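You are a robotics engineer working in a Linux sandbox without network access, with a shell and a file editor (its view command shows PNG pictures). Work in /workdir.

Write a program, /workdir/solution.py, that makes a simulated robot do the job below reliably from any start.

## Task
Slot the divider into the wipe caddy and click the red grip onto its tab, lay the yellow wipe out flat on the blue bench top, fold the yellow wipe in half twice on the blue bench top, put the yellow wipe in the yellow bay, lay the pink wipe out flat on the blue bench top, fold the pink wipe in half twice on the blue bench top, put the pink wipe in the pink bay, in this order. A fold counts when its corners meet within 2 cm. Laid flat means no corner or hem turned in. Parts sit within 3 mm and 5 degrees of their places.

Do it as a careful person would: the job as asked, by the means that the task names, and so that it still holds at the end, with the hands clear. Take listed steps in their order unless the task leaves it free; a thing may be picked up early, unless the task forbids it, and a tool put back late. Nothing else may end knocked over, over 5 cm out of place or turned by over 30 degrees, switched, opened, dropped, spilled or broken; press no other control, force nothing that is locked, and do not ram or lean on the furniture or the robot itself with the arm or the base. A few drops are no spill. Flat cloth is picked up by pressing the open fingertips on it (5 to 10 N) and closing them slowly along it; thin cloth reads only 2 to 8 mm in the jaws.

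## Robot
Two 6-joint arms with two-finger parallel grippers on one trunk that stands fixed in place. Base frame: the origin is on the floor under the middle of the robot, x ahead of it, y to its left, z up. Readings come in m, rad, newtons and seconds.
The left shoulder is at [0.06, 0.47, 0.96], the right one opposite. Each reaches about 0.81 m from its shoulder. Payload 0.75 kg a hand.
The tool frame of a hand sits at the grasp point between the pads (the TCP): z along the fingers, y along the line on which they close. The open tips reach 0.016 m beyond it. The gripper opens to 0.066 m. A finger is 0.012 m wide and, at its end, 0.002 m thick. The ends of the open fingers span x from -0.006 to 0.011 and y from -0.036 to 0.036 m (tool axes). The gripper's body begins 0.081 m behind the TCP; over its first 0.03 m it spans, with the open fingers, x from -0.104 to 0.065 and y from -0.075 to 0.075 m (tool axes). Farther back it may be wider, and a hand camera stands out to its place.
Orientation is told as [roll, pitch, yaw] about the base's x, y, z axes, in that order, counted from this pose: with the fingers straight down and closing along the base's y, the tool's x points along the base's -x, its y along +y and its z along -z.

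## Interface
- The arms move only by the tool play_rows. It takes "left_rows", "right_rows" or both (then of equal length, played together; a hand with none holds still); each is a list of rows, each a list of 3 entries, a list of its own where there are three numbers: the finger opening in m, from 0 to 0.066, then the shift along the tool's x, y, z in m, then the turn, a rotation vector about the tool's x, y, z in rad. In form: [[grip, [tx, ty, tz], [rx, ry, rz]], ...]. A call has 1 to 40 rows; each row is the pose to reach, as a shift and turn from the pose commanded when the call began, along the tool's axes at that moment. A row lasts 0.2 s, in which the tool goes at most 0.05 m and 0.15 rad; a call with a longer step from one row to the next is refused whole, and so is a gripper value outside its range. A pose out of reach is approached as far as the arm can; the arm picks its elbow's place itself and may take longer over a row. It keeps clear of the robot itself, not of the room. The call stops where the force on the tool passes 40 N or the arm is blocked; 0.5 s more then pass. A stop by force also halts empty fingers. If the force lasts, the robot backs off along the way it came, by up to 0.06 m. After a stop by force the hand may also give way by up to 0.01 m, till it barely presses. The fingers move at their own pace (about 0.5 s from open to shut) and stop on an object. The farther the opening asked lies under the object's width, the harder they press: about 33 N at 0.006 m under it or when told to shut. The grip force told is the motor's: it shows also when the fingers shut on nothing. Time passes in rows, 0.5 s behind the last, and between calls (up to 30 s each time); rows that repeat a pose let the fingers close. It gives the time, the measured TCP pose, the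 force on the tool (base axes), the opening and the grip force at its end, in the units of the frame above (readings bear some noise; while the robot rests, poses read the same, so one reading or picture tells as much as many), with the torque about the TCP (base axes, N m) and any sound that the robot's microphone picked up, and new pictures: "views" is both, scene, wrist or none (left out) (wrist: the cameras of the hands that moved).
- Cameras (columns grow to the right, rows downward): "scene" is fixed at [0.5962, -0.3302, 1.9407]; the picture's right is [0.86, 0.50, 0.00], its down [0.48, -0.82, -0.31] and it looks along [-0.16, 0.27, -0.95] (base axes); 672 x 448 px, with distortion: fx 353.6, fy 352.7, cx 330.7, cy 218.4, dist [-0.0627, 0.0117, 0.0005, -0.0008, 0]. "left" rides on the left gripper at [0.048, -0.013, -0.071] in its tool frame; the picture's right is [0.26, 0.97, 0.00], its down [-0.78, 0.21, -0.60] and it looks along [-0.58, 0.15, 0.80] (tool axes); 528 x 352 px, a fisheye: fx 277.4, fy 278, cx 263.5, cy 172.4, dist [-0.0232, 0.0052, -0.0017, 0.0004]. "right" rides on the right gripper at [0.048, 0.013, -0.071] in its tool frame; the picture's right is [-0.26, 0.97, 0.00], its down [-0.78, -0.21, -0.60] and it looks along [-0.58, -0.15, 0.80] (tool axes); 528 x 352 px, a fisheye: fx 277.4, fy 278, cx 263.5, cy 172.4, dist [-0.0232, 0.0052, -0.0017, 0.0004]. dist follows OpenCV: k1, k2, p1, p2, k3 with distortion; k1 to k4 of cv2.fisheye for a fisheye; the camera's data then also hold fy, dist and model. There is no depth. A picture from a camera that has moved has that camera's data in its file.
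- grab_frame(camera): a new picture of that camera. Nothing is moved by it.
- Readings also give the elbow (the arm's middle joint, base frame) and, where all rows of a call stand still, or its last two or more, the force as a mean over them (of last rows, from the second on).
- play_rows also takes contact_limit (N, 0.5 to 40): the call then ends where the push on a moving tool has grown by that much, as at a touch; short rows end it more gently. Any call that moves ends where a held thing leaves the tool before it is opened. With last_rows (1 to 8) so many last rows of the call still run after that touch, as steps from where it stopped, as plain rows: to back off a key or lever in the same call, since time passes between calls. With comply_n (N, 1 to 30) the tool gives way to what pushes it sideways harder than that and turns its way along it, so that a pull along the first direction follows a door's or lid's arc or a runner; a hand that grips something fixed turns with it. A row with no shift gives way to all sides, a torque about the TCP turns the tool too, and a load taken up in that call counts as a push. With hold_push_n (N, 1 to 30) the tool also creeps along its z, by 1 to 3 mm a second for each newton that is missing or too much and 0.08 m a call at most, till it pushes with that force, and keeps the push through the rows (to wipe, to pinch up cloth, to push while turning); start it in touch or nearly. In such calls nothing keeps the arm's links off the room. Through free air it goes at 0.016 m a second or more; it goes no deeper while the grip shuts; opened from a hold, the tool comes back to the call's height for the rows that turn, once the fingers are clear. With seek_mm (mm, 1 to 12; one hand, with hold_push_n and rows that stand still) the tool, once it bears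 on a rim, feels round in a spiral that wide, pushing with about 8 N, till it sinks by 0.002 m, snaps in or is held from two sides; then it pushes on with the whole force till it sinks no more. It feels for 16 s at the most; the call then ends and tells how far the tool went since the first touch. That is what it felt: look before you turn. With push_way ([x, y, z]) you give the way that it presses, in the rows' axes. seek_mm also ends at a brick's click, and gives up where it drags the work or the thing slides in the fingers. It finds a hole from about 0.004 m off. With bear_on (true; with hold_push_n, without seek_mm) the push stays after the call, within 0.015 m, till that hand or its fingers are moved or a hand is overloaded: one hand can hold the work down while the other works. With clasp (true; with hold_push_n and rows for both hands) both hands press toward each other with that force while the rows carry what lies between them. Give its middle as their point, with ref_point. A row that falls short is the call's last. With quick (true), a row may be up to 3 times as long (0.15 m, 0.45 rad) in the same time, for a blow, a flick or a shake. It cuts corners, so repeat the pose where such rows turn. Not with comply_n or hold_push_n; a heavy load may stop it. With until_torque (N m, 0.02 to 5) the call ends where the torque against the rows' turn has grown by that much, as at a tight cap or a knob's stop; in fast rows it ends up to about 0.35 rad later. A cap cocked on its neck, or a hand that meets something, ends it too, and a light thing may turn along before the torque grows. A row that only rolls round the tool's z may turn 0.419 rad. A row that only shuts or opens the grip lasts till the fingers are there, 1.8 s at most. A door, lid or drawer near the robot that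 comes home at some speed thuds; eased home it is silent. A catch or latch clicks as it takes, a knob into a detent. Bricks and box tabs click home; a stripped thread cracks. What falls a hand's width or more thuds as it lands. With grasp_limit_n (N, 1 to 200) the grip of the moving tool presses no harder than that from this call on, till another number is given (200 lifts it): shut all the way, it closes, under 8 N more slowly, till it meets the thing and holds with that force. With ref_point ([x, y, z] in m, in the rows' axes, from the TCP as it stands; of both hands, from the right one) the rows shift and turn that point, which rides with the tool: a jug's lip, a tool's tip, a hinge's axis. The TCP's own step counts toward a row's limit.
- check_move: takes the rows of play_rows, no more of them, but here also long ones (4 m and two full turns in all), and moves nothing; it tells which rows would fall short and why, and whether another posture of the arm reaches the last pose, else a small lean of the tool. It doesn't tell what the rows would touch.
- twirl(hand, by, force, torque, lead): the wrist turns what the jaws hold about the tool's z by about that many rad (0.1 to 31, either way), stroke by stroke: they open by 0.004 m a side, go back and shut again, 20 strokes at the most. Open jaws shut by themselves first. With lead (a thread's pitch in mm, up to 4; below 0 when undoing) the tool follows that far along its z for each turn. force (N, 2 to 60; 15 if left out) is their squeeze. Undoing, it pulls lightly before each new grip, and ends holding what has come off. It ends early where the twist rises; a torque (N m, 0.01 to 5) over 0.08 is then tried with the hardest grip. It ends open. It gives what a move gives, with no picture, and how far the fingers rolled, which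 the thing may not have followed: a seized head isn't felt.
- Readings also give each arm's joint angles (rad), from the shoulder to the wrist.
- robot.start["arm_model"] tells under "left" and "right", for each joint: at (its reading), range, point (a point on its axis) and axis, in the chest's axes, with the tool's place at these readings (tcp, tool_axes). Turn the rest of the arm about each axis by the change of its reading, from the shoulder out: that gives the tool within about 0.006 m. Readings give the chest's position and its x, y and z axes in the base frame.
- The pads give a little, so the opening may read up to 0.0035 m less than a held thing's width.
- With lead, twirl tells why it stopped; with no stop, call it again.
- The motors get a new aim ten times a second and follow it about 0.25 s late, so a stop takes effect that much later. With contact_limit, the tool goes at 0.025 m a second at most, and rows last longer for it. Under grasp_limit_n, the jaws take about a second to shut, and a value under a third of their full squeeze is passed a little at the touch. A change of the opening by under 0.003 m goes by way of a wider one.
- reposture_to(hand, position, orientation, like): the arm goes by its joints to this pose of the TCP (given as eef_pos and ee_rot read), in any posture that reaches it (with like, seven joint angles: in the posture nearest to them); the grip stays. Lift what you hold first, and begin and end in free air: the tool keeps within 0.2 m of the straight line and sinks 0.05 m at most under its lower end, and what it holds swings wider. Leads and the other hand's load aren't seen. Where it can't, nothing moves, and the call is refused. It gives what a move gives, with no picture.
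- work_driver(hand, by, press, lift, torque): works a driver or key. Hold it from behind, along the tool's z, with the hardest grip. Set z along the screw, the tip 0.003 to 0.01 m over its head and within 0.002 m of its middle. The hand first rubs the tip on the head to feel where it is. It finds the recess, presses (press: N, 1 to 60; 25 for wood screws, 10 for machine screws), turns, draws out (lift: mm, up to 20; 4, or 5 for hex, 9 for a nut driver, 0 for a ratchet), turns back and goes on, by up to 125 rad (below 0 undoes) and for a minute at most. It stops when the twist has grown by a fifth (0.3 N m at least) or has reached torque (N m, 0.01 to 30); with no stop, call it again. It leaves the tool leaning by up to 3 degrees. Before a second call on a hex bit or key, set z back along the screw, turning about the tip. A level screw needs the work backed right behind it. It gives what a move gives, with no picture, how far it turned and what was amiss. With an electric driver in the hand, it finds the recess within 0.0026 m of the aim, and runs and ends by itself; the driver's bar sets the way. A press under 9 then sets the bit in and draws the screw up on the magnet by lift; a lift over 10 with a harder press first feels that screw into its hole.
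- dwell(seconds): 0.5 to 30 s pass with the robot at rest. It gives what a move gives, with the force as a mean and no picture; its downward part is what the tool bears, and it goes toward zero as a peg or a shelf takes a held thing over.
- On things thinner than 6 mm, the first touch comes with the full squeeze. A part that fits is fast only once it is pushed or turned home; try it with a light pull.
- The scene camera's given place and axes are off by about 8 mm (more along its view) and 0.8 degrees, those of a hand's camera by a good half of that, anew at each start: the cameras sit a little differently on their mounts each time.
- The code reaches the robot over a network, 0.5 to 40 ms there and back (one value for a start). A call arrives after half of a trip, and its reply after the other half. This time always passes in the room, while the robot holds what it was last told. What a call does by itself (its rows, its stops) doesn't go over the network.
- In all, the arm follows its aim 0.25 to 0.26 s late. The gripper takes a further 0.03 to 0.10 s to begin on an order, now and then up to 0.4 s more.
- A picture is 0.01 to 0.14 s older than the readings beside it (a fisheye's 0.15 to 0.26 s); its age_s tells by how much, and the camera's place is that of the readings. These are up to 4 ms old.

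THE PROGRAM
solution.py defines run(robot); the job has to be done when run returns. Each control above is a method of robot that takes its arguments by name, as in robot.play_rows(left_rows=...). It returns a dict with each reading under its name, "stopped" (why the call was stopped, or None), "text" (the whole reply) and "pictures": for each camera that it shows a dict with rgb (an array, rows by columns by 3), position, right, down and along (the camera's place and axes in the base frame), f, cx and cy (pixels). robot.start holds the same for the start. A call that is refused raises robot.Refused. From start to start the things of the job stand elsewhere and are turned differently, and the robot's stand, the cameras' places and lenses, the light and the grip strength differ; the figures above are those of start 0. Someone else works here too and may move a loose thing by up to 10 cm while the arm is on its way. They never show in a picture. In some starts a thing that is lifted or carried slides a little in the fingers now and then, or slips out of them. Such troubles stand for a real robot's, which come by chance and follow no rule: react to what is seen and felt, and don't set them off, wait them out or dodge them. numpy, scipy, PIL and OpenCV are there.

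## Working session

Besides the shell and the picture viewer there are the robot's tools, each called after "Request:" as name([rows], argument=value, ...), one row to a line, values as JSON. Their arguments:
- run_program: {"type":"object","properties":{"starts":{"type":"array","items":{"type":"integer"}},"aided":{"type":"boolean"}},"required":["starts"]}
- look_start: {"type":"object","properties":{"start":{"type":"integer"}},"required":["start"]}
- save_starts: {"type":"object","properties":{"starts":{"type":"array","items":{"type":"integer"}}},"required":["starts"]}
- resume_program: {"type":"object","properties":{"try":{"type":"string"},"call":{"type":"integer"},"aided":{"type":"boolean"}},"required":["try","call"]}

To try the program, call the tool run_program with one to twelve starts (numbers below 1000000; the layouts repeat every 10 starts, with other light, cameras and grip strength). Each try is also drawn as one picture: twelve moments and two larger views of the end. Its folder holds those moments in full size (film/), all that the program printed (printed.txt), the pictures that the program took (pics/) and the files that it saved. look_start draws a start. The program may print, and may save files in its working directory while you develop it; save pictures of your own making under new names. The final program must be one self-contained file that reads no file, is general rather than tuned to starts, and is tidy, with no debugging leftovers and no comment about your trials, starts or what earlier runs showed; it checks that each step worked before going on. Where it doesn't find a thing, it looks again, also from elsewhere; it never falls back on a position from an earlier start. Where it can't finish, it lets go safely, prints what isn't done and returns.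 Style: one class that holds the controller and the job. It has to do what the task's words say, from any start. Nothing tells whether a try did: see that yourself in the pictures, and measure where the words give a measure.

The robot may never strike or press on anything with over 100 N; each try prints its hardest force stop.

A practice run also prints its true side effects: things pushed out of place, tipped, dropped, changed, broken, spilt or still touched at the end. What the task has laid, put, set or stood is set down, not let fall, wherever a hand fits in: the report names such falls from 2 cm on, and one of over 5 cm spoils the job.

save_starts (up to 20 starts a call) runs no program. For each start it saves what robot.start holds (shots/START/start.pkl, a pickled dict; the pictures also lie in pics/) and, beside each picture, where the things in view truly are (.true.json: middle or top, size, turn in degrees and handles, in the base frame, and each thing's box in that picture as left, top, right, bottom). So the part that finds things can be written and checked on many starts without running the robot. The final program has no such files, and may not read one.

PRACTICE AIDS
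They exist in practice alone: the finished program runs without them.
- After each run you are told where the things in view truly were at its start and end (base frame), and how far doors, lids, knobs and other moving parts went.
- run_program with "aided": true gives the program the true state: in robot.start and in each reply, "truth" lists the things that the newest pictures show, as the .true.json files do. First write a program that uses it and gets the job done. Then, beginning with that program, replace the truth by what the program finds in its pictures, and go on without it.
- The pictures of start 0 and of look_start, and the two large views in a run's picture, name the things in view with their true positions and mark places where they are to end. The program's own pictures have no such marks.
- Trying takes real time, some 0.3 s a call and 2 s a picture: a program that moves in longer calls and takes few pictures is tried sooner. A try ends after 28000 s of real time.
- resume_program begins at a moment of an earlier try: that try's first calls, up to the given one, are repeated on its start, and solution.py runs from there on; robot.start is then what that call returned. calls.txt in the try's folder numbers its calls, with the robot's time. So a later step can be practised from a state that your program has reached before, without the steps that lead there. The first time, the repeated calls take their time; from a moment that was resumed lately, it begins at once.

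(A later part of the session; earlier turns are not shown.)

Request:
run_program(starts=[58,68,60,61,63,64,65,67], aided=true)

```text
start 58: the program ran to its end; ended at 183 s after 105 calls; force stops 0; side effects: none; picture: runs/118_start58/film.png
truly, at the start (base frame, m): divider middle [0.674, -0.324, 0.779], turned -20.0 degrees; red grip middle [0.362, -0.406, 0.751], turned -18.0 degrees; yellow wipe middle [0.387, 0.505, 0.762], its own corners [[0.373, 0.626, 0.745], [0.381, 0.518, 0.745], [0.481, 0.39, 0.743], [0.325, 0.536, 0.745]], 27% lying open; blue bench top top [0.56, 0.15, 0.74], turned -90.0 degrees; yellow bay top [0.405, -0.15, 0.744], turned -90.0 degrees; pink wipe middle [0.625, 0.506, 0.765], its own corners [[0.65, 0.594, 0.741], [0.575, 0.525, 0.746], [0.552, 0.425, 0.745], [0.667, 0.499, 0.745]], 24% lying open; pink bay top [0.605, -0.15, 0.744], turned -90.0 degrees; white wash tray middle [0.4, 0.545, 0.752], turned -90.0 degrees; black wash tray middle [0.637, 0.432, 0.752], turned -96.0 degrees
truly, at the end (base frame, m): divider middle [0.505, -0.151, 0.777], turned 90.0 degrees; red grip middle [0.504, -0.151, 0.807], turned 90.0 degrees; yellow wipe middle [0.387, 0.505, 0.762], its own corners [[0.373, 0.626, 0.745], [0.381, 0.518, 0.745], [0.481, 0.39, 0.743], [0.325, 0.536, 0.745]], 27% lying open; blue bench top top [0.56, 0.15, 0.74], turned -90.0 degrees; yellow bay top [0.405, -0.15, 0.744], turned -90.0 degrees; pink wipe middle [0.625, 0.506, 0.762], its own corners [[0.64, 0.616, 0.741], [0.573, 0.526, 0.746], [0.55, 0.422, 0.745], [0.646, 0.491, 0.745]], 26% lying open; pink bay top [0.605, -0.15, 0.744], turned -90.0 degrees; white wash tray middle [0.4, 0.545, 0.752], turned -90.0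 degrees

start 68: the program ran to its end; ended at 182 s after 105 calls; force stops 0; side effects: none; picture: runs/118_start68/film.png
truly, at the start (base frame, m): divider middle [0.674, -0.324, 0.779], turned -20.0 degrees; red grip middle [0.362, -0.406, 0.751], turned -18.0 degrees; yellow wipe middle [0.387, 0.505, 0.762], its own corners [[0.373, 0.626, 0.745], [0.381, 0.519, 0.745], [0.481, 0.391, 0.743], [0.325, 0.536, 0.745]], 27% lying open; blue bench top top [0.56, 0.15, 0.74], turned -90.0 degrees; yellow bay top [0.405, -0.15, 0.744], turned -90.0 degrees; pink wipe middle [0.625, 0.506, 0.765], its own corners [[0.65, 0.594, 0.741], [0.574, 0.525, 0.746], [0.552, 0.425, 0.745], [0.667, 0.499, 0.745]], 24% lying open; pink bay top [0.605, -0.15, 0.744], turned -90.0 degrees; wipe caddy middle [0.505, -0.15, 0.76], turned -90.0 degrees; white wash tray middle [0.4, 0.545, 0.752], turned -90.0 degrees; black wash tray middle [0.637, 0.432, 0.752], turned -96.0 degrees
truly, at the end (base frame, m): divider middle [0.505, -0.15, 0.777], turned 90.0 degrees; red grip middle [0.505, -0.15, 0.807], turned 90.0 degrees; yellow wipe middle [0.387, 0.505, 0.762], its own corners [[0.373, 0.626, 0.745], [0.381, 0.519, 0.745], [0.481, 0.391, 0.743], [0.325, 0.536, 0.745]], 27% lying open; blue bench top top [0.56, 0.15, 0.74], turned -90.0 degrees; yellow bay top [0.405, -0.15, 0.744], turned -90.0 degrees; pink wipe middle [0.63, 0.504, 0.762], its own corners [[0.648, 0.612, 0.741], [0.577, 0.524, 0.746], [0.553, 0.42, 0.745], [0.65, 0.49, 0.745]], 26% lying open; pink bay top [0.605, -0.15, 0.744], turned -90.0 degrees; white wash tray middle [0.4, 0.545, 0.752], turned -90.0 degrees

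start 60: the program ran to its end; ended at 164 s after 88 calls; force stops 0; side effects: none; picture: runs/118_start60/film.png
truly, at the start (base frame, m): divider middle [0.617, -0.428, 0.779], turned -16.0 degrees; red grip middle [0.433, -0.501, 0.751], turned -13.0 degrees; yellow wipe middle [0.337, 0.4, 0.765], its own corners [[0.321, 0.513, 0.741], [0.325, 0.408, 0.745], [0.435, 0.328, 0.754], [0.25, 0.416, 0.775]], 28% lying open; blue bench top top [0.51, 0.05, 0.74], turned -90.0 degrees; yellow bay top [0.355, -0.25, 0.744], turned -90.0 degrees; pink wipe middle [0.569, 0.405, 0.762], its own corners [[0.605, 0.476, 0.745], [0.536, 0.43, 0.745], [0.515, 0.291, 0.777], [0.682, 0.417, 0.745]], 27% lying open; pink bay top [0.555, -0.25, 0.744], turned -90.0 degrees; white wash tray middle [0.346, 0.354, 0.752], turned -92.0 degrees; black wash tray middle [0.596, 0.422, 0.752], turned -85.0 degrees; divider rest middle [0.617, -0.428, 0.752], turned -16.0 degrees
truly, at the end (base frame, m): divider middle [0.455, -0.25, 0.777], turned 90.0 degrees; red grip middle [0.455, -0.25, 0.807], turned 91.0 degrees; yellow wipe middle [0.338, 0.42, 0.763], its own corners [[0.317, 0.51, 0.741], [0.326, 0.429, 0.745], [0.435, 0.348, 0.753], [0.249, 0.432, 0.777]], 29% lying open; blue bench top top [0.51, 0.05, 0.74], turned -90.0 degrees; yellow bay top [0.355, -0.25, 0.744], turned -90.0 degrees; pink wipe middle [0.569, 0.405, 0.762], its own corners [[0.605, 0.476, 0.745], [0.536, 0.43, 0.745], [0.515, 0.291, 0.777], [0.682, 0.417, 0.745]], 27% lying open; pink bay top [0.555, -0.25, 0.744], turned -90.0 degrees; white wash tray middle [0.346, 0.376, 0.752], turned -92.0 degrees

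start 61: the program ran to its end; ended at 172 s after 99 calls; force stops 0; side effects: none; picture: runs/118_start61/film.png
truly, at the start (base frame, m): divider middle [0.542, -0.451, 0.779], turned 6.0 degrees; red grip middle [0.417, -0.503, 0.751], turned -1.0 degrees; yellow wipe middle [0.339, 0.402, 0.763], its own corners [[0.313, 0.513, 0.745], [0.333, 0.418, 0.745], [0.443, 0.306, 0.77], [0.256, 0.418, 0.745]], 28% lying open; blue bench top top [0.51, 0.05, 0.74], turned -90.0 degrees; yellow bay top [0.355, -0.25, 0.744], turned -90.0 degrees; pink wipe middle [0.567, 0.41, 0.758], its own corners [[0.59, 0.487, 0.741], [0.525, 0.414, 0.741], [0.534, 0.271, 0.744], [0.683, 0.458, 0.741]], 32% lying open; pink bay top [0.555, -0.25, 0.744], turned -90.0 degrees; wipe caddy middle [0.455, -0.25, 0.76], turned -90.0 degrees; black wash tray middle [0.498, 0.059, 0.752], turned -142.0 degrees; white wash tray middle [0.343, 0.409, 0.752], turned -81.0 degrees
truly, at the end (base frame, m): divider middle [0.455, -0.249, 0.777], turned 90.0 degrees; red grip middle [0.455, -0.249, 0.807], turned 90.0 degrees; yellow wipe middle [0.339, 0.402, 0.763], its own corners [[0.313, 0.513, 0.745], [0.333, 0.418, 0.745], [0.443, 0.306, 0.77], [0.256, 0.418, 0.745]], 28% lying open; blue bench top top [0.51, 0.05, 0.74], turned -90.0 degrees; yellow bay top [0.355, -0.25, 0.744], turned -90.0 degrees; pink wipe middle [0.567, 0.41, 0.758], its own corners [[0.59, 0.487, 0.741], [0.525, 0.414, 0.741], [0.534, 0.271, 0.744], [0.683, 0.458, 0.741]], 32% lying open; pink bay top [0.555, -0.25, 0.744], turned -90.0 degrees; white wash tray middle [0.343, 0.409, 0.752], turned -81.0 degrees; divider rest middle [0.542, -0.451, 0.752], turned 6.0 degrees

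start 63: the program ran to its end; ended at 170 s after 99 calls; force stops 0; side effects: none; picture: runs/118_start63/film.png
truly, at the start (base frame, m): divider middle [0.585, -0.442, 0.779], turned 3.0 degrees; red grip middle [0.467, -0.509, 0.751], turned -137.0 degrees; yellow wipe middle [0.337, 0.394, 0.761], its own corners [[0.308, 0.498, 0.745], [0.342, 0.421, 0.745], [0.436, 0.345, 0.774], [0.25, 0.382, 0.745]], 28% lying open; blue bench top top [0.51, 0.05, 0.74], turned -90.0 degrees; yellow bay top [0.355, -0.25, 0.744], turned -90.0 degrees; pink wipe middle [0.569, 0.414, 0.765], its own corners [[0.592, 0.491, 0.742], [0.534, 0.413, 0.741], [0.508, 0.288, 0.745], [0.679, 0.44, 0.755]], 29% lying open; pink bay top [0.555, -0.25, 0.744], turned -90.0 degrees; white wash tray middle [0.34, 0.378, 0.752], turned -99.0 degrees; black wash tray middle [0.593, 0.298, 0.752], turned -84.0 degrees; divider rest middle [0.585, -0.442, 0.752], turned 3.0 degrees
truly, at the end (base frame, m): divider middle [0.455, -0.25, 0.777], turned 90.0 degrees; red grip middle [0.455, -0.25, 0.807], turned -90.0 degrees; yellow wipe middle [0.337, 0.394, 0.761], its own corners [[0.308, 0.498, 0.745], [0.342, 0.421, 0.745], [0.436, 0.345, 0.774], [0.25, 0.382, 0.745]], 28% lying open; blue bench top top [0.51, 0.05, 0.74], turned -90.0 degrees; yellow bay top [0.355, -0.25, 0.744], turned -90.0 degrees; pink wipe middle [0.572, 0.426, 0.763], its own corners [[0.589, 0.506, 0.742], [0.534, 0.447, 0.741], [0.514, 0.295, 0.745], [0.695, 0.453, 0.749]], 33% lying open; pink bay top [0.555, -0.25, 0.744], turned -90.0 degrees; white wash tray middle [0.34, 0.378, 0.752], turned -99.0 degrees

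start 64: the program ran to its end; ended at 136 s after 73 calls; force stops 0; side effects: none; picture: runs/118_start64/film.png
truly, at the start (base frame, m): divider middle [0.583, -0.476, 0.779], turned 24.0 degrees; red grip middle [0.46, -0.543, 0.751], turned 81.0 degrees; yellow wipe middle [0.291, 0.361, 0.766], its own corners [[0.277, 0.479, 0.746], [0.281, 0.367, 0.745], [0.388, 0.265, 0.748], [0.232, 0.394, 0.745]], 19% lying open; blue bench top top [0.46, 0.0, 0.74], turned -90.0 degrees; yellow bay top [0.305, -0.3, 0.744], turned -90.0 degrees; pink wipe middle [0.518, 0.361, 0.763], its own corners [[0.546, 0.45, 0.747], [0.479, 0.368, 0.745], [0.459, 0.247, 0.767], [0.62, 0.361, 0.752]], 26% lying open; pink bay top [0.505, -0.3, 0.744], turned -90.0 degrees; wipe caddy middle [0.405, -0.3, 0.76], turned -90.0 degrees; black wash tray middle [0.54, 0.304, 0.752], turned -78.0 degrees; white wash tray middle [0.296, 0.408, 0.752], turned -92.0 degrees
truly, at the end (base frame, m): divider middle [0.404, -0.3, 0.777], turned 90.0 degrees; red grip middle [0.404, -0.3, 0.807], turned -90.0 degrees; yellow wipe middle [0.291, 0.361, 0.766], its own corners [[0.277, 0.479, 0.746], [0.281, 0.367, 0.745], [0.388, 0.265, 0.748], [0.232, 0.394, 0.745]], 19% lying open; blue bench top top [0.46, 0.0, 0.74], turned -90.0 degrees; yellow bay top [0.305, -0.3, 0.744], turned -90.0 degrees; pink wipe middle [0.518, 0.361, 0.763], its own corners [[0.546, 0.45, 0.747], [0.479, 0.368, 0.745], [0.459, 0.247, 0.767], [0.62, 0.361, 0.752]], 26% lying open; pink bay top [0.505, -0.3, 0.744], turned -90.0 degrees; white wash tray middle [0.296, 0.408, 0.752], turned -92.0 degrees; wipe caddy middle [0.405, -0.3, 0.76], turned -90.0 degrees; divider rest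 middle [0.583, -0.475, 0.752], turned 24.0 degrees

start 65: the program ran to its end; ended at 146 s after 79 calls; force stops 0; side effects: none; picture: runs/118_start65/film.png
truly, at the start (base frame, m): divider middle [0.63, -0.44, 0.779], turned 34.0 degrees; red grip middle [0.361, -0.435, 0.751], turned 133.0 degrees; yellow wipe middle [0.391, 0.406, 0.762], its own corners [[0.371, 0.518, 0.746], [0.389, 0.42, 0.745], [0.492, 0.326, 0.758], [0.316, 0.428, 0.752]], 20% lying open; blue bench top top [0.56, 0.05, 0.74], turned -90.0 degrees; yellow bay top [0.405, -0.25, 0.744], turned -90.0 degrees; pink wipe middle [0.609, 0.416, 0.765], its own corners [[0.639, 0.484, 0.742], [0.581, 0.417, 0.741], [0.596, 0.285, 0.742], [0.723, 0.435, 0.743]], 25% lying open; pink bay top [0.605, -0.25, 0.744], turned -90.0 degrees; white wash tray middle [0.404, 0.373, 0.752], turned -93.0 degrees; wipe caddy middle [0.505, -0.25, 0.76], turned -90.0 degrees; black wash tray middle [0.715, 0.304, 0.752], turned -81.0 degrees
truly, at the end (base frame, m): divider middle [0.505, -0.25, 0.777], turned 90.0 degrees; red grip middle [0.505, -0.25, 0.807], turned -90.0 degrees; yellow wipe middle [0.391, 0.406, 0.762], its own corners [[0.371, 0.518, 0.746], [0.389, 0.42, 0.745], [0.492, 0.326, 0.758], [0.316, 0.428, 0.752]], 20% lying open; blue bench top top [0.56, 0.05, 0.74], turned -90.0 degrees; yellow bay top [0.405, -0.25, 0.744], turned -90.0 degrees; pink wipe middle [0.609, 0.416, 0.765], its own corners [[0.639, 0.484, 0.742], [0.581, 0.417, 0.741], [0.596, 0.285, 0.742], [0.723, 0.435, 0.743]], 25% lying open; pink bay top [0.605, -0.25, 0.744], turned -90.0 degrees; white wash tray middle [0.404, 0.373, 0.752], turned -93.0 degrees

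start 67: the program ran to its end; ended at 181 s after 101 calls; force stops 0; side effects: none; picture: runs/118_start67/film.png
truly, at the start (base frame, m): divider middle [0.628, -0.429, 0.779], turned 9.0 degrees; red grip middle [0.444, -0.522, 0.751], turned 74.0 degrees; yellow wipe middle [0.341, 0.409, 0.764], its own corners [[0.316, 0.518, 0.745], [0.33, 0.421, 0.745], [0.439, 0.32, 0.774], [0.283, 0.446, 0.745]], 21% lying open; blue bench top top [0.51, 0.05, 0.74], turned -90.0 degrees; yellow bay top [0.355, -0.25, 0.744], turned -90.0 degrees; pink wipe middle [0.558, 0.413, 0.764], its own corners [[0.588, 0.489, 0.741], [0.534, 0.406, 0.741], [0.537, 0.286, 0.741], [0.667, 0.435, 0.759]], 24% lying open; pink bay top [0.555, -0.25, 0.744], turned -90.0 degrees; white wash tray middle [0.35, 0.426, 0.752], turned -85.0 degrees; black wash tray middle [0.67, 0.303, 0.752], turned -83.0 degrees
truly, at the end (base frame, m): divider middle [0.455, -0.25, 0.777], turned 90.0 degrees; red grip middle [0.455, -0.25, 0.807], turned 90.0 degrees; yellow wipe middle [0.341, 0.409, 0.764], its own corners [[0.316, 0.518, 0.745], [0.33, 0.421, 0.745], [0.439, 0.32, 0.774], [0.283, 0.446, 0.745]], 21% lying open; blue bench top top [0.51, 0.05, 0.74], turned -90.0 degrees; yellow bay top [0.355, -0.25, 0.744], turned -90.0 degrees; pink wipe middle [0.559, 0.402, 0.759], its own corners [[0.595, 0.477, 0.741], [0.53, 0.406, 0.741], [0.54, 0.268, 0.741], [0.677, 0.412, 0.751]], 28% lying open; pink bay top [0.555, -0.25, 0.744], turned -90.0 degrees; white wash tray middle [0.35, 0.426, 0.752], turned -85.0 degrees
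```

```bash
cd /workdir; cp solution.py bak/devbuild_118.py; cp final.py solution.py; for r in runs/118_start*; do echo $r; cat $r/log.txt | grep -E "search|home |NOT DONE|Traceback|Error|above" | cut -c1-150; done
```

```text
runs/118_start58
[29 62s 56r] search 0 [ 0.6463 -0.3134 -0.3488]
[43 82s 74r] above [0.504, -0.153, 0.83] 90.0 1 [0.797, 0.864] tool err [-1.6 -1.4 -6.9] 0.0029
[48 94s 85r] home -0.00018983350905854568
[55 106s 94r] search 0 [ 0.3605 -0.4067  2.8059]
[69 125s 111r] above [0.505, -0.152, 0.84] 90.0 0 [0.829, 0.851] tool err [-0.2 -1.  -2.5] 0.017
[74 136s 122r] home -0.0008376062933128647
runs/118_start60
[40 78s 70r] above [0.454, -0.249, 0.832] 90.0 1 [0.798, 0.866] tool err [-1.2 -0.3 -3.6] 0.0028
[45 89s 80r] home 0.0011215726083980693
[63 116s 104r] above [0.455, -0.249, 0.841] 90.0 1 [0.829, 0.852] tool err [-0.2  0.9  0.1] 0.017
[68 127s 114r] home 0.001053683759508095
runs/118_start61
[40 76s 66r] above [0.454, -0.251, 0.833] 90.0 1 [0.8, 0.867] tool err [-0.5 -1.3 -3.4] 0.0031
[45 88s 76r] home 0.00022342028405786252
[63 116s 99r] above [0.455, -0.249, 0.841] 90.0 0 [0.83, 0.852] tool err [ 0.1  0.3 -0.9] 0.0173
[68 127s 108r] home 2.9955096829903383e-05
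runs/118_start63
[40 77s 70r] above [0.454, -0.25, 0.834] 90.0 0 [0.801, 0.868] tool err [-1.2  0.2 -3.1] 0.0029
[45 89s 80r] home -0.0006407349270194374
[63 114s 102r] above [0.455, -0.248, 0.841] -90.0 0 [0.829, 0.852] tool err [-0.2  2.9 -2.1] 0.0168
[68 125s 113r] home -0.0010011814287775866
runs/118_start64
[40 76s 65r] above [0.407, -0.301, 0.837] 90.0 1 [0.803, 0.871] tool err [ 1.2  0.5 -0.5] 0.003
[45 88s 74r] home -0.0006245267190306825
[64 119s 101r] above [0.406, -0.302, 0.841] -90.0 1 [0.83, 0.853] tool err [ 1.4 -1.5 -1.2] 0.0173
[69 130s 111r] home -0.0005149172246443623
runs/118_start65
[40 77s 70r] above [0.503, -0.251, 0.831] 90.0 1 [0.798, 0.864] tool err [-2.2 -0.2 -5.8] 0.003
[45 89s 80r] home -0.00037455279741005487
[63 117s 104r] above [0.506, -0.25, 0.84] -90.0 1 [0.829, 0.851] tool err [ 1.  -0.4 -2.3] 0.0175
[70 128s 116r] above [0.505, -0.248, 0.839] -90.0 1 [0.828, 0.851] tool err [ 0.1  1.9 -3.2] 0.0175
[75 139s 126r] home -0.0006696428248522679
runs/118_start67
[40 76s 70r] above [0.455, -0.248, 0.833] 90.0 0 [0.8, 0.866] tool err [-0.5  0.4 -2.8] 0.0031
[45 88s 80r] home 0.0005785900520051124
[63 113s 103r] above [0.453, -0.248, 0.839] 90.0 0 [0.828, 0.85] tool err [-1.9  2.5 -2.1] 0.0174
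[68 124s 114r] home 0.0005947601150562143
runs/118_start68
[29 62s 55r] search 0 [ 0.6443 -0.3113 -0.3835]
[43 82s 74r] above [0.503, -0.153, 0.829] 90.0 1 [0.795, 0.863] tool err [-2.1 -1.5 -8.2] 0.003
[48 93s 85r] home -0.0003893911503987102
[55 105s 95r] search 0 [ 0.3599 -0.4057  2.8204]
[69 124s 112r] above [0.505, -0.15, 0.839] 90.0 0 [0.828, 0.851] tool err [-0.4 -0.2 -3. ] 0.0173
[74 135s 123r] home -0.0009389377707733626
```

```bash
cd /workdir; cat > solution.py <<'E'
def run(robot):
    space = {"__name__": "tidy"}
    exec(open("/workdir/final.py").read(), space)
    space["PATIENCE"] = 0
    space["run"](robot)
E
```

```text
(no output)
```

Request:
run_program(starts=[72,76,79,70], aided=true)

```text
start 72: the program ran to its end; ended at 193 s after 98 calls; force stops 0; side effects: none; picture: runs/119_start72/film.png
truly, at the start (base frame, m): divider middle [0.445, -0.375, 0.779], turned -23.0 degrees; red grip middle [0.424, -0.472, 0.751], turned 1.0 degrees; yellow wipe middle [0.394, 0.458, 0.766], its own corners [[0.377, 0.579, 0.747], [0.381, 0.465, 0.745], [0.498, 0.38, 0.771], [0.34, 0.498, 0.751]], 19% lying open; blue bench top top [0.56, 0.1, 0.74], turned -90.0 degrees; yellow bay top [0.405, -0.2, 0.744], turned -90.0 degrees; pink wipe middle [0.617, 0.46, 0.758], its own corners [[0.64, 0.537, 0.741], [0.575, 0.464, 0.741], [0.584, 0.321, 0.744], [0.733, 0.508, 0.741]], 32% lying open; pink bay top [0.605, -0.2, 0.744], turned -90.0 degrees; black wash tray middle [0.465, 0.099, 0.752], turned -10.0 degrees; white wash tray middle [0.399, 0.481, 0.752], turned -102.0 degrees; wipe caddy middle [0.505, -0.2, 0.76], turned -90.0 degrees
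truly, at the end (base frame, m): divider middle [0.506, -0.2, 0.777], turned 90.0 degrees; red grip middle [0.506, -0.2, 0.807], turned 90.0 degrees; yellow wipe middle [0.394, 0.458, 0.766], its own corners [[0.377, 0.579, 0.747], [0.381, 0.465, 0.745], [0.498, 0.38, 0.771], [0.34, 0.498, 0.751]], 19% lying open; blue bench top top [0.56, 0.1, 0.74], turned -90.0 degrees; yellow bay top [0.405, -0.2, 0.744], turned -90.0 degrees; pink wipe middle [0.617, 0.46, 0.758], its own corners [[0.64, 0.537, 0.741], [0.575, 0.464, 0.741], [0.584, 0.321, 0.744], [0.733, 0.508, 0.741]], 32% lying open; pink bay top [0.605, -0.2, 0.744], turned -90.0 degrees; white wash tray middle [0.399, 0.481, 0.752], turned -102.0 degrees; divider rest middle [0.444, -0.376, 0.752], turned -22.0 degrees
Not done: folding and stowing the yellow wipe, folding and stowing the pink wipe (the yellow wipe does not lie folded in its bay).

start 76: the program ran to its end; ended at 179 s after 98 calls; force stops 0; side effects: none; picture: runs/119_start76/film.png
truly, at the start (base frame, m): divider middle [0.428, -0.441, 0.779], turned -30.0 degrees; red grip middle [0.26, -0.413, 0.751], turned -92.0 degrees; yellow wipe middle [0.336, 0.403, 0.764], its own corners [[0.323, 0.524, 0.745], [0.344, 0.419, 0.745], [0.432, 0.318, 0.746], [0.263, 0.423, 0.755]], 25% lying open; blue bench top top [0.51, 0.05, 0.74], turned -90.0 degrees; yellow bay top [0.355, -0.25, 0.744], turned -90.0 degrees; pink wipe middle [0.574, 0.422, 0.766], its own corners [[0.593, 0.491, 0.741], [0.552, 0.42, 0.745], [0.512, 0.312, 0.745], [0.688, 0.445, 0.741]], 27% lying open; pink bay top [0.555, -0.25, 0.744], turned -90.0 degrees; white wash tray middle [0.351, 0.427, 0.752], turned -88.0 degrees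; black wash tray middle [0.58, 0.304, 0.752], turned -91.0 degrees; wipe caddy middle [0.455, -0.25, 0.76], turned -90.0 degrees
truly, at the end (base frame, m): divider middle [0.455, -0.25, 0.777], turned 90.0 degrees; red grip middle [0.455, -0.25, 0.807], turned -90.0 degrees; yellow wipe middle [0.336, 0.403, 0.764], its own corners [[0.323, 0.524, 0.745], [0.344, 0.419, 0.745], [0.432, 0.318, 0.746], [0.263, 0.423, 0.755]], 25% lying open; blue bench top top [0.51, 0.05, 0.74], turned -90.0 degrees; yellow bay top [0.355, -0.25, 0.744], turned -90.0 degrees; pink wipe middle [0.575, 0.424, 0.766], its own corners [[0.596, 0.491, 0.741], [0.553, 0.421, 0.745], [0.513, 0.315, 0.745], [0.691, 0.448, 0.741]], 28% lying open; pink bay top [0.555, -0.25, 0.744], turned -90.0 degrees; white wash tray middle [0.351, 0.427, 0.752], turned -88.0 degrees; divider rest middle [0.428, -0.441, 0.752], turned -30.0 degrees
Not done: folding and stowing the yellow wipe, folding and stowing the pink wipe (the yellow wipe does not lie folded in its bay).

start 79: the program ran to its end; ended at 244 s after 128 calls; force stops 0; side effects: none; picture: runs/119_start79/film.png
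truly, at the start (base frame, m): divider middle [0.584, -0.412, 0.779], turned 16.0 degrees; red grip middle [0.348, -0.039, 0.751], turned 154.0 degrees; yellow wipe middle [0.336, 0.404, 0.762], its own corners [[0.318, 0.52, 0.745], [0.332, 0.418, 0.745], [0.422, 0.281, 0.741], [0.254, 0.417, 0.742]], 29% lying open; blue bench top top [0.51, 0.05, 0.74], turned -90.0 degrees; yellow bay top [0.355, -0.25, 0.744], turned -90.0 degrees; pink wipe middle [0.567, 0.41, 0.758], its own corners [[0.59, 0.487, 0.741], [0.525, 0.414, 0.741], [0.534, 0.271, 0.744], [0.683, 0.458, 0.741]], 32% lying open; pink bay top [0.555, -0.25, 0.744], turned -90.0 degrees; white wash tray middle [0.353, 0.472, 0.752], turned -75.0 degrees; divider rest middle [0.584, -0.412, 0.752], turned 16.0 degrees; black wash tray middle [0.643, 0.042, 0.752], turned 163.0 degrees
truly, at the end (base frame, m): divider middle [0.455, -0.249, 0.777], turned 90.0 degrees; red grip middle [0.455, -0.249, 0.807], turned -90.0 degrees; yellow wipe middle [0.336, 0.404, 0.762], its own corners [[0.318, 0.52, 0.745], [0.332, 0.418, 0.745], [0.422, 0.281, 0.741], [0.254, 0.417, 0.742]], 29% lying open; blue bench top top [0.51, 0.05, 0.74], turned -90.0 degrees; yellow bay top [0.355, -0.25, 0.744], turned -90.0 degrees; pink wipe middle [0.567, 0.41, 0.758], its own corners [[0.59, 0.487, 0.741], [0.525, 0.414, 0.741], [0.534, 0.271, 0.744], [0.683, 0.458, 0.741]], 32% lying open; pink bay top [0.555, -0.25, 0.744], turned -90.0 degrees; white wash tray middle [0.353, 0.472, 0.752], turned -75.0 degrees
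Not done: folding and stowing the yellow wipe, folding and stowing the pink wipe (the yellow wipe does not lie folded in its bay).

start 70: the program ran to its end; ended at 185 s after 96 calls; force stops 0; side effects: none; picture: runs/119_start70/film.png
truly, at the start (base frame, m): divider middle [0.617, -0.428, 0.779], turned -16.0 degrees; red grip middle [0.433, -0.501, 0.751], turned -13.0 degrees; yellow wipe middle [0.337, 0.4, 0.765], its own corners [[0.321, 0.513, 0.741], [0.325, 0.408, 0.745], [0.435, 0.328, 0.754], [0.25, 0.416, 0.775]], 28% lying open; blue bench top top [0.51, 0.05, 0.74], turned -90.0 degrees; yellow bay top [0.355, -0.25, 0.744], turned -90.0 degrees; pink wipe middle [0.569, 0.405, 0.762], its own corners [[0.605, 0.476, 0.745], [0.536, 0.431, 0.745], [0.515, 0.291, 0.777], [0.682, 0.417, 0.745]], 27% lying open; pink bay top [0.555, -0.25, 0.744], turned -90.0 degrees; white wash tray middle [0.346, 0.354, 0.752], turned -92.0 degrees; black wash tray middle [0.596, 0.422, 0.752], turned -85.0 degrees
truly, at the end (base frame, m): divider middle [0.455, -0.251, 0.777], turned 90.0 degrees; red grip middle [0.455, -0.251, 0.807], turned 90.0 degrees; yellow wipe middle [0.339, 0.419, 0.763], its own corners [[0.318, 0.507, 0.741], [0.328, 0.428, 0.745], [0.437, 0.346, 0.753], [0.251, 0.432, 0.776]], 28% lying open; blue bench top top [0.51, 0.05, 0.74], turned -90.0 degrees; yellow bay top [0.355, -0.25, 0.744], turned -90.0 degrees; pink wipe middle [0.569, 0.405, 0.762], its own corners [[0.605, 0.476, 0.745], [0.536, 0.431, 0.745], [0.515, 0.291, 0.777], [0.682, 0.417, 0.745]], 27% lying open; pink bay top [0.555, -0.25, 0.744], turned -90.0 degrees; white wash tray middle [0.347, 0.374, 0.752], turned -92.0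 degrees
Not done: folding and stowing the yellow wipe, folding and stowing the pink wipe (the yellow wipe does not lie folded in its bay).
```

```bash
cd /workdir; cp final.py solution.py; python3 - <<'E'
import ast, builtins, re, symtable
src=open('solution.py').read(); t=ast.parse(src)
import solution
print('lines',len(src.splitlines()),'classes',[n.name for n in t.body if isinstance(n,ast.ClassDef)], 'PATIENCE',solution.PATIENCE,'ROUNDS',solution.ROUNDS)
def walk(st):
    for s in st.get_symbols():
        if s.is_global() and s.is_referenced() and not hasattr(solution,s.get_name()) and not hasattr(builtins,s.get_name()): print('UNDEFINED',st.get_name(),s.get_name())
    for c in st.get_children(): walk(c)
walk(symtable.symtable(src,'s','exec'))
for n in ast.walk(t):
    if isinstance(n,ast.FunctionDef) and n.name not in('run','__init__') and len(re.findall(r'\b%s\b'%n.name,src))<2: print('UNUSED',n.name)
for n in set(re.findall(r'\b[A-Z][A-Z_]{2,}\b',src)):
    if len(re.findall(r'\b%s\b'%n,src))<2: print('once',n)
E
grep -nE "truth|log\(|\bopen\(|pickle|# dev|SPY|trial|earlier run|start [0-9]|print\(" solution.py; diff bak/solution_114.py solution.py | grep -c '^[<>]'
```

```text
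lines 2038 classes ['WipeJob'] PATIENCE 5400 ROUNDS 60
once CHAIN_APPROX_NONE
once CC_STAT_AREA
once INTER_LINEAR
once BORDER_CONSTANT
once MORPH_ELLIPSE
once RETR_EXTERNAL
217:    u, v = np.log(rgb[..., 0] / rgb[..., 1]), np.log(rgb[..., 2] / rgb[..., 1])
1992:                print("Broken off at the %s wipe: %s." % (colour, trouble))
2031:                    print("Not done: %s (%s)." % (", ".join(list(plan)[k:]), trouble))
68
```

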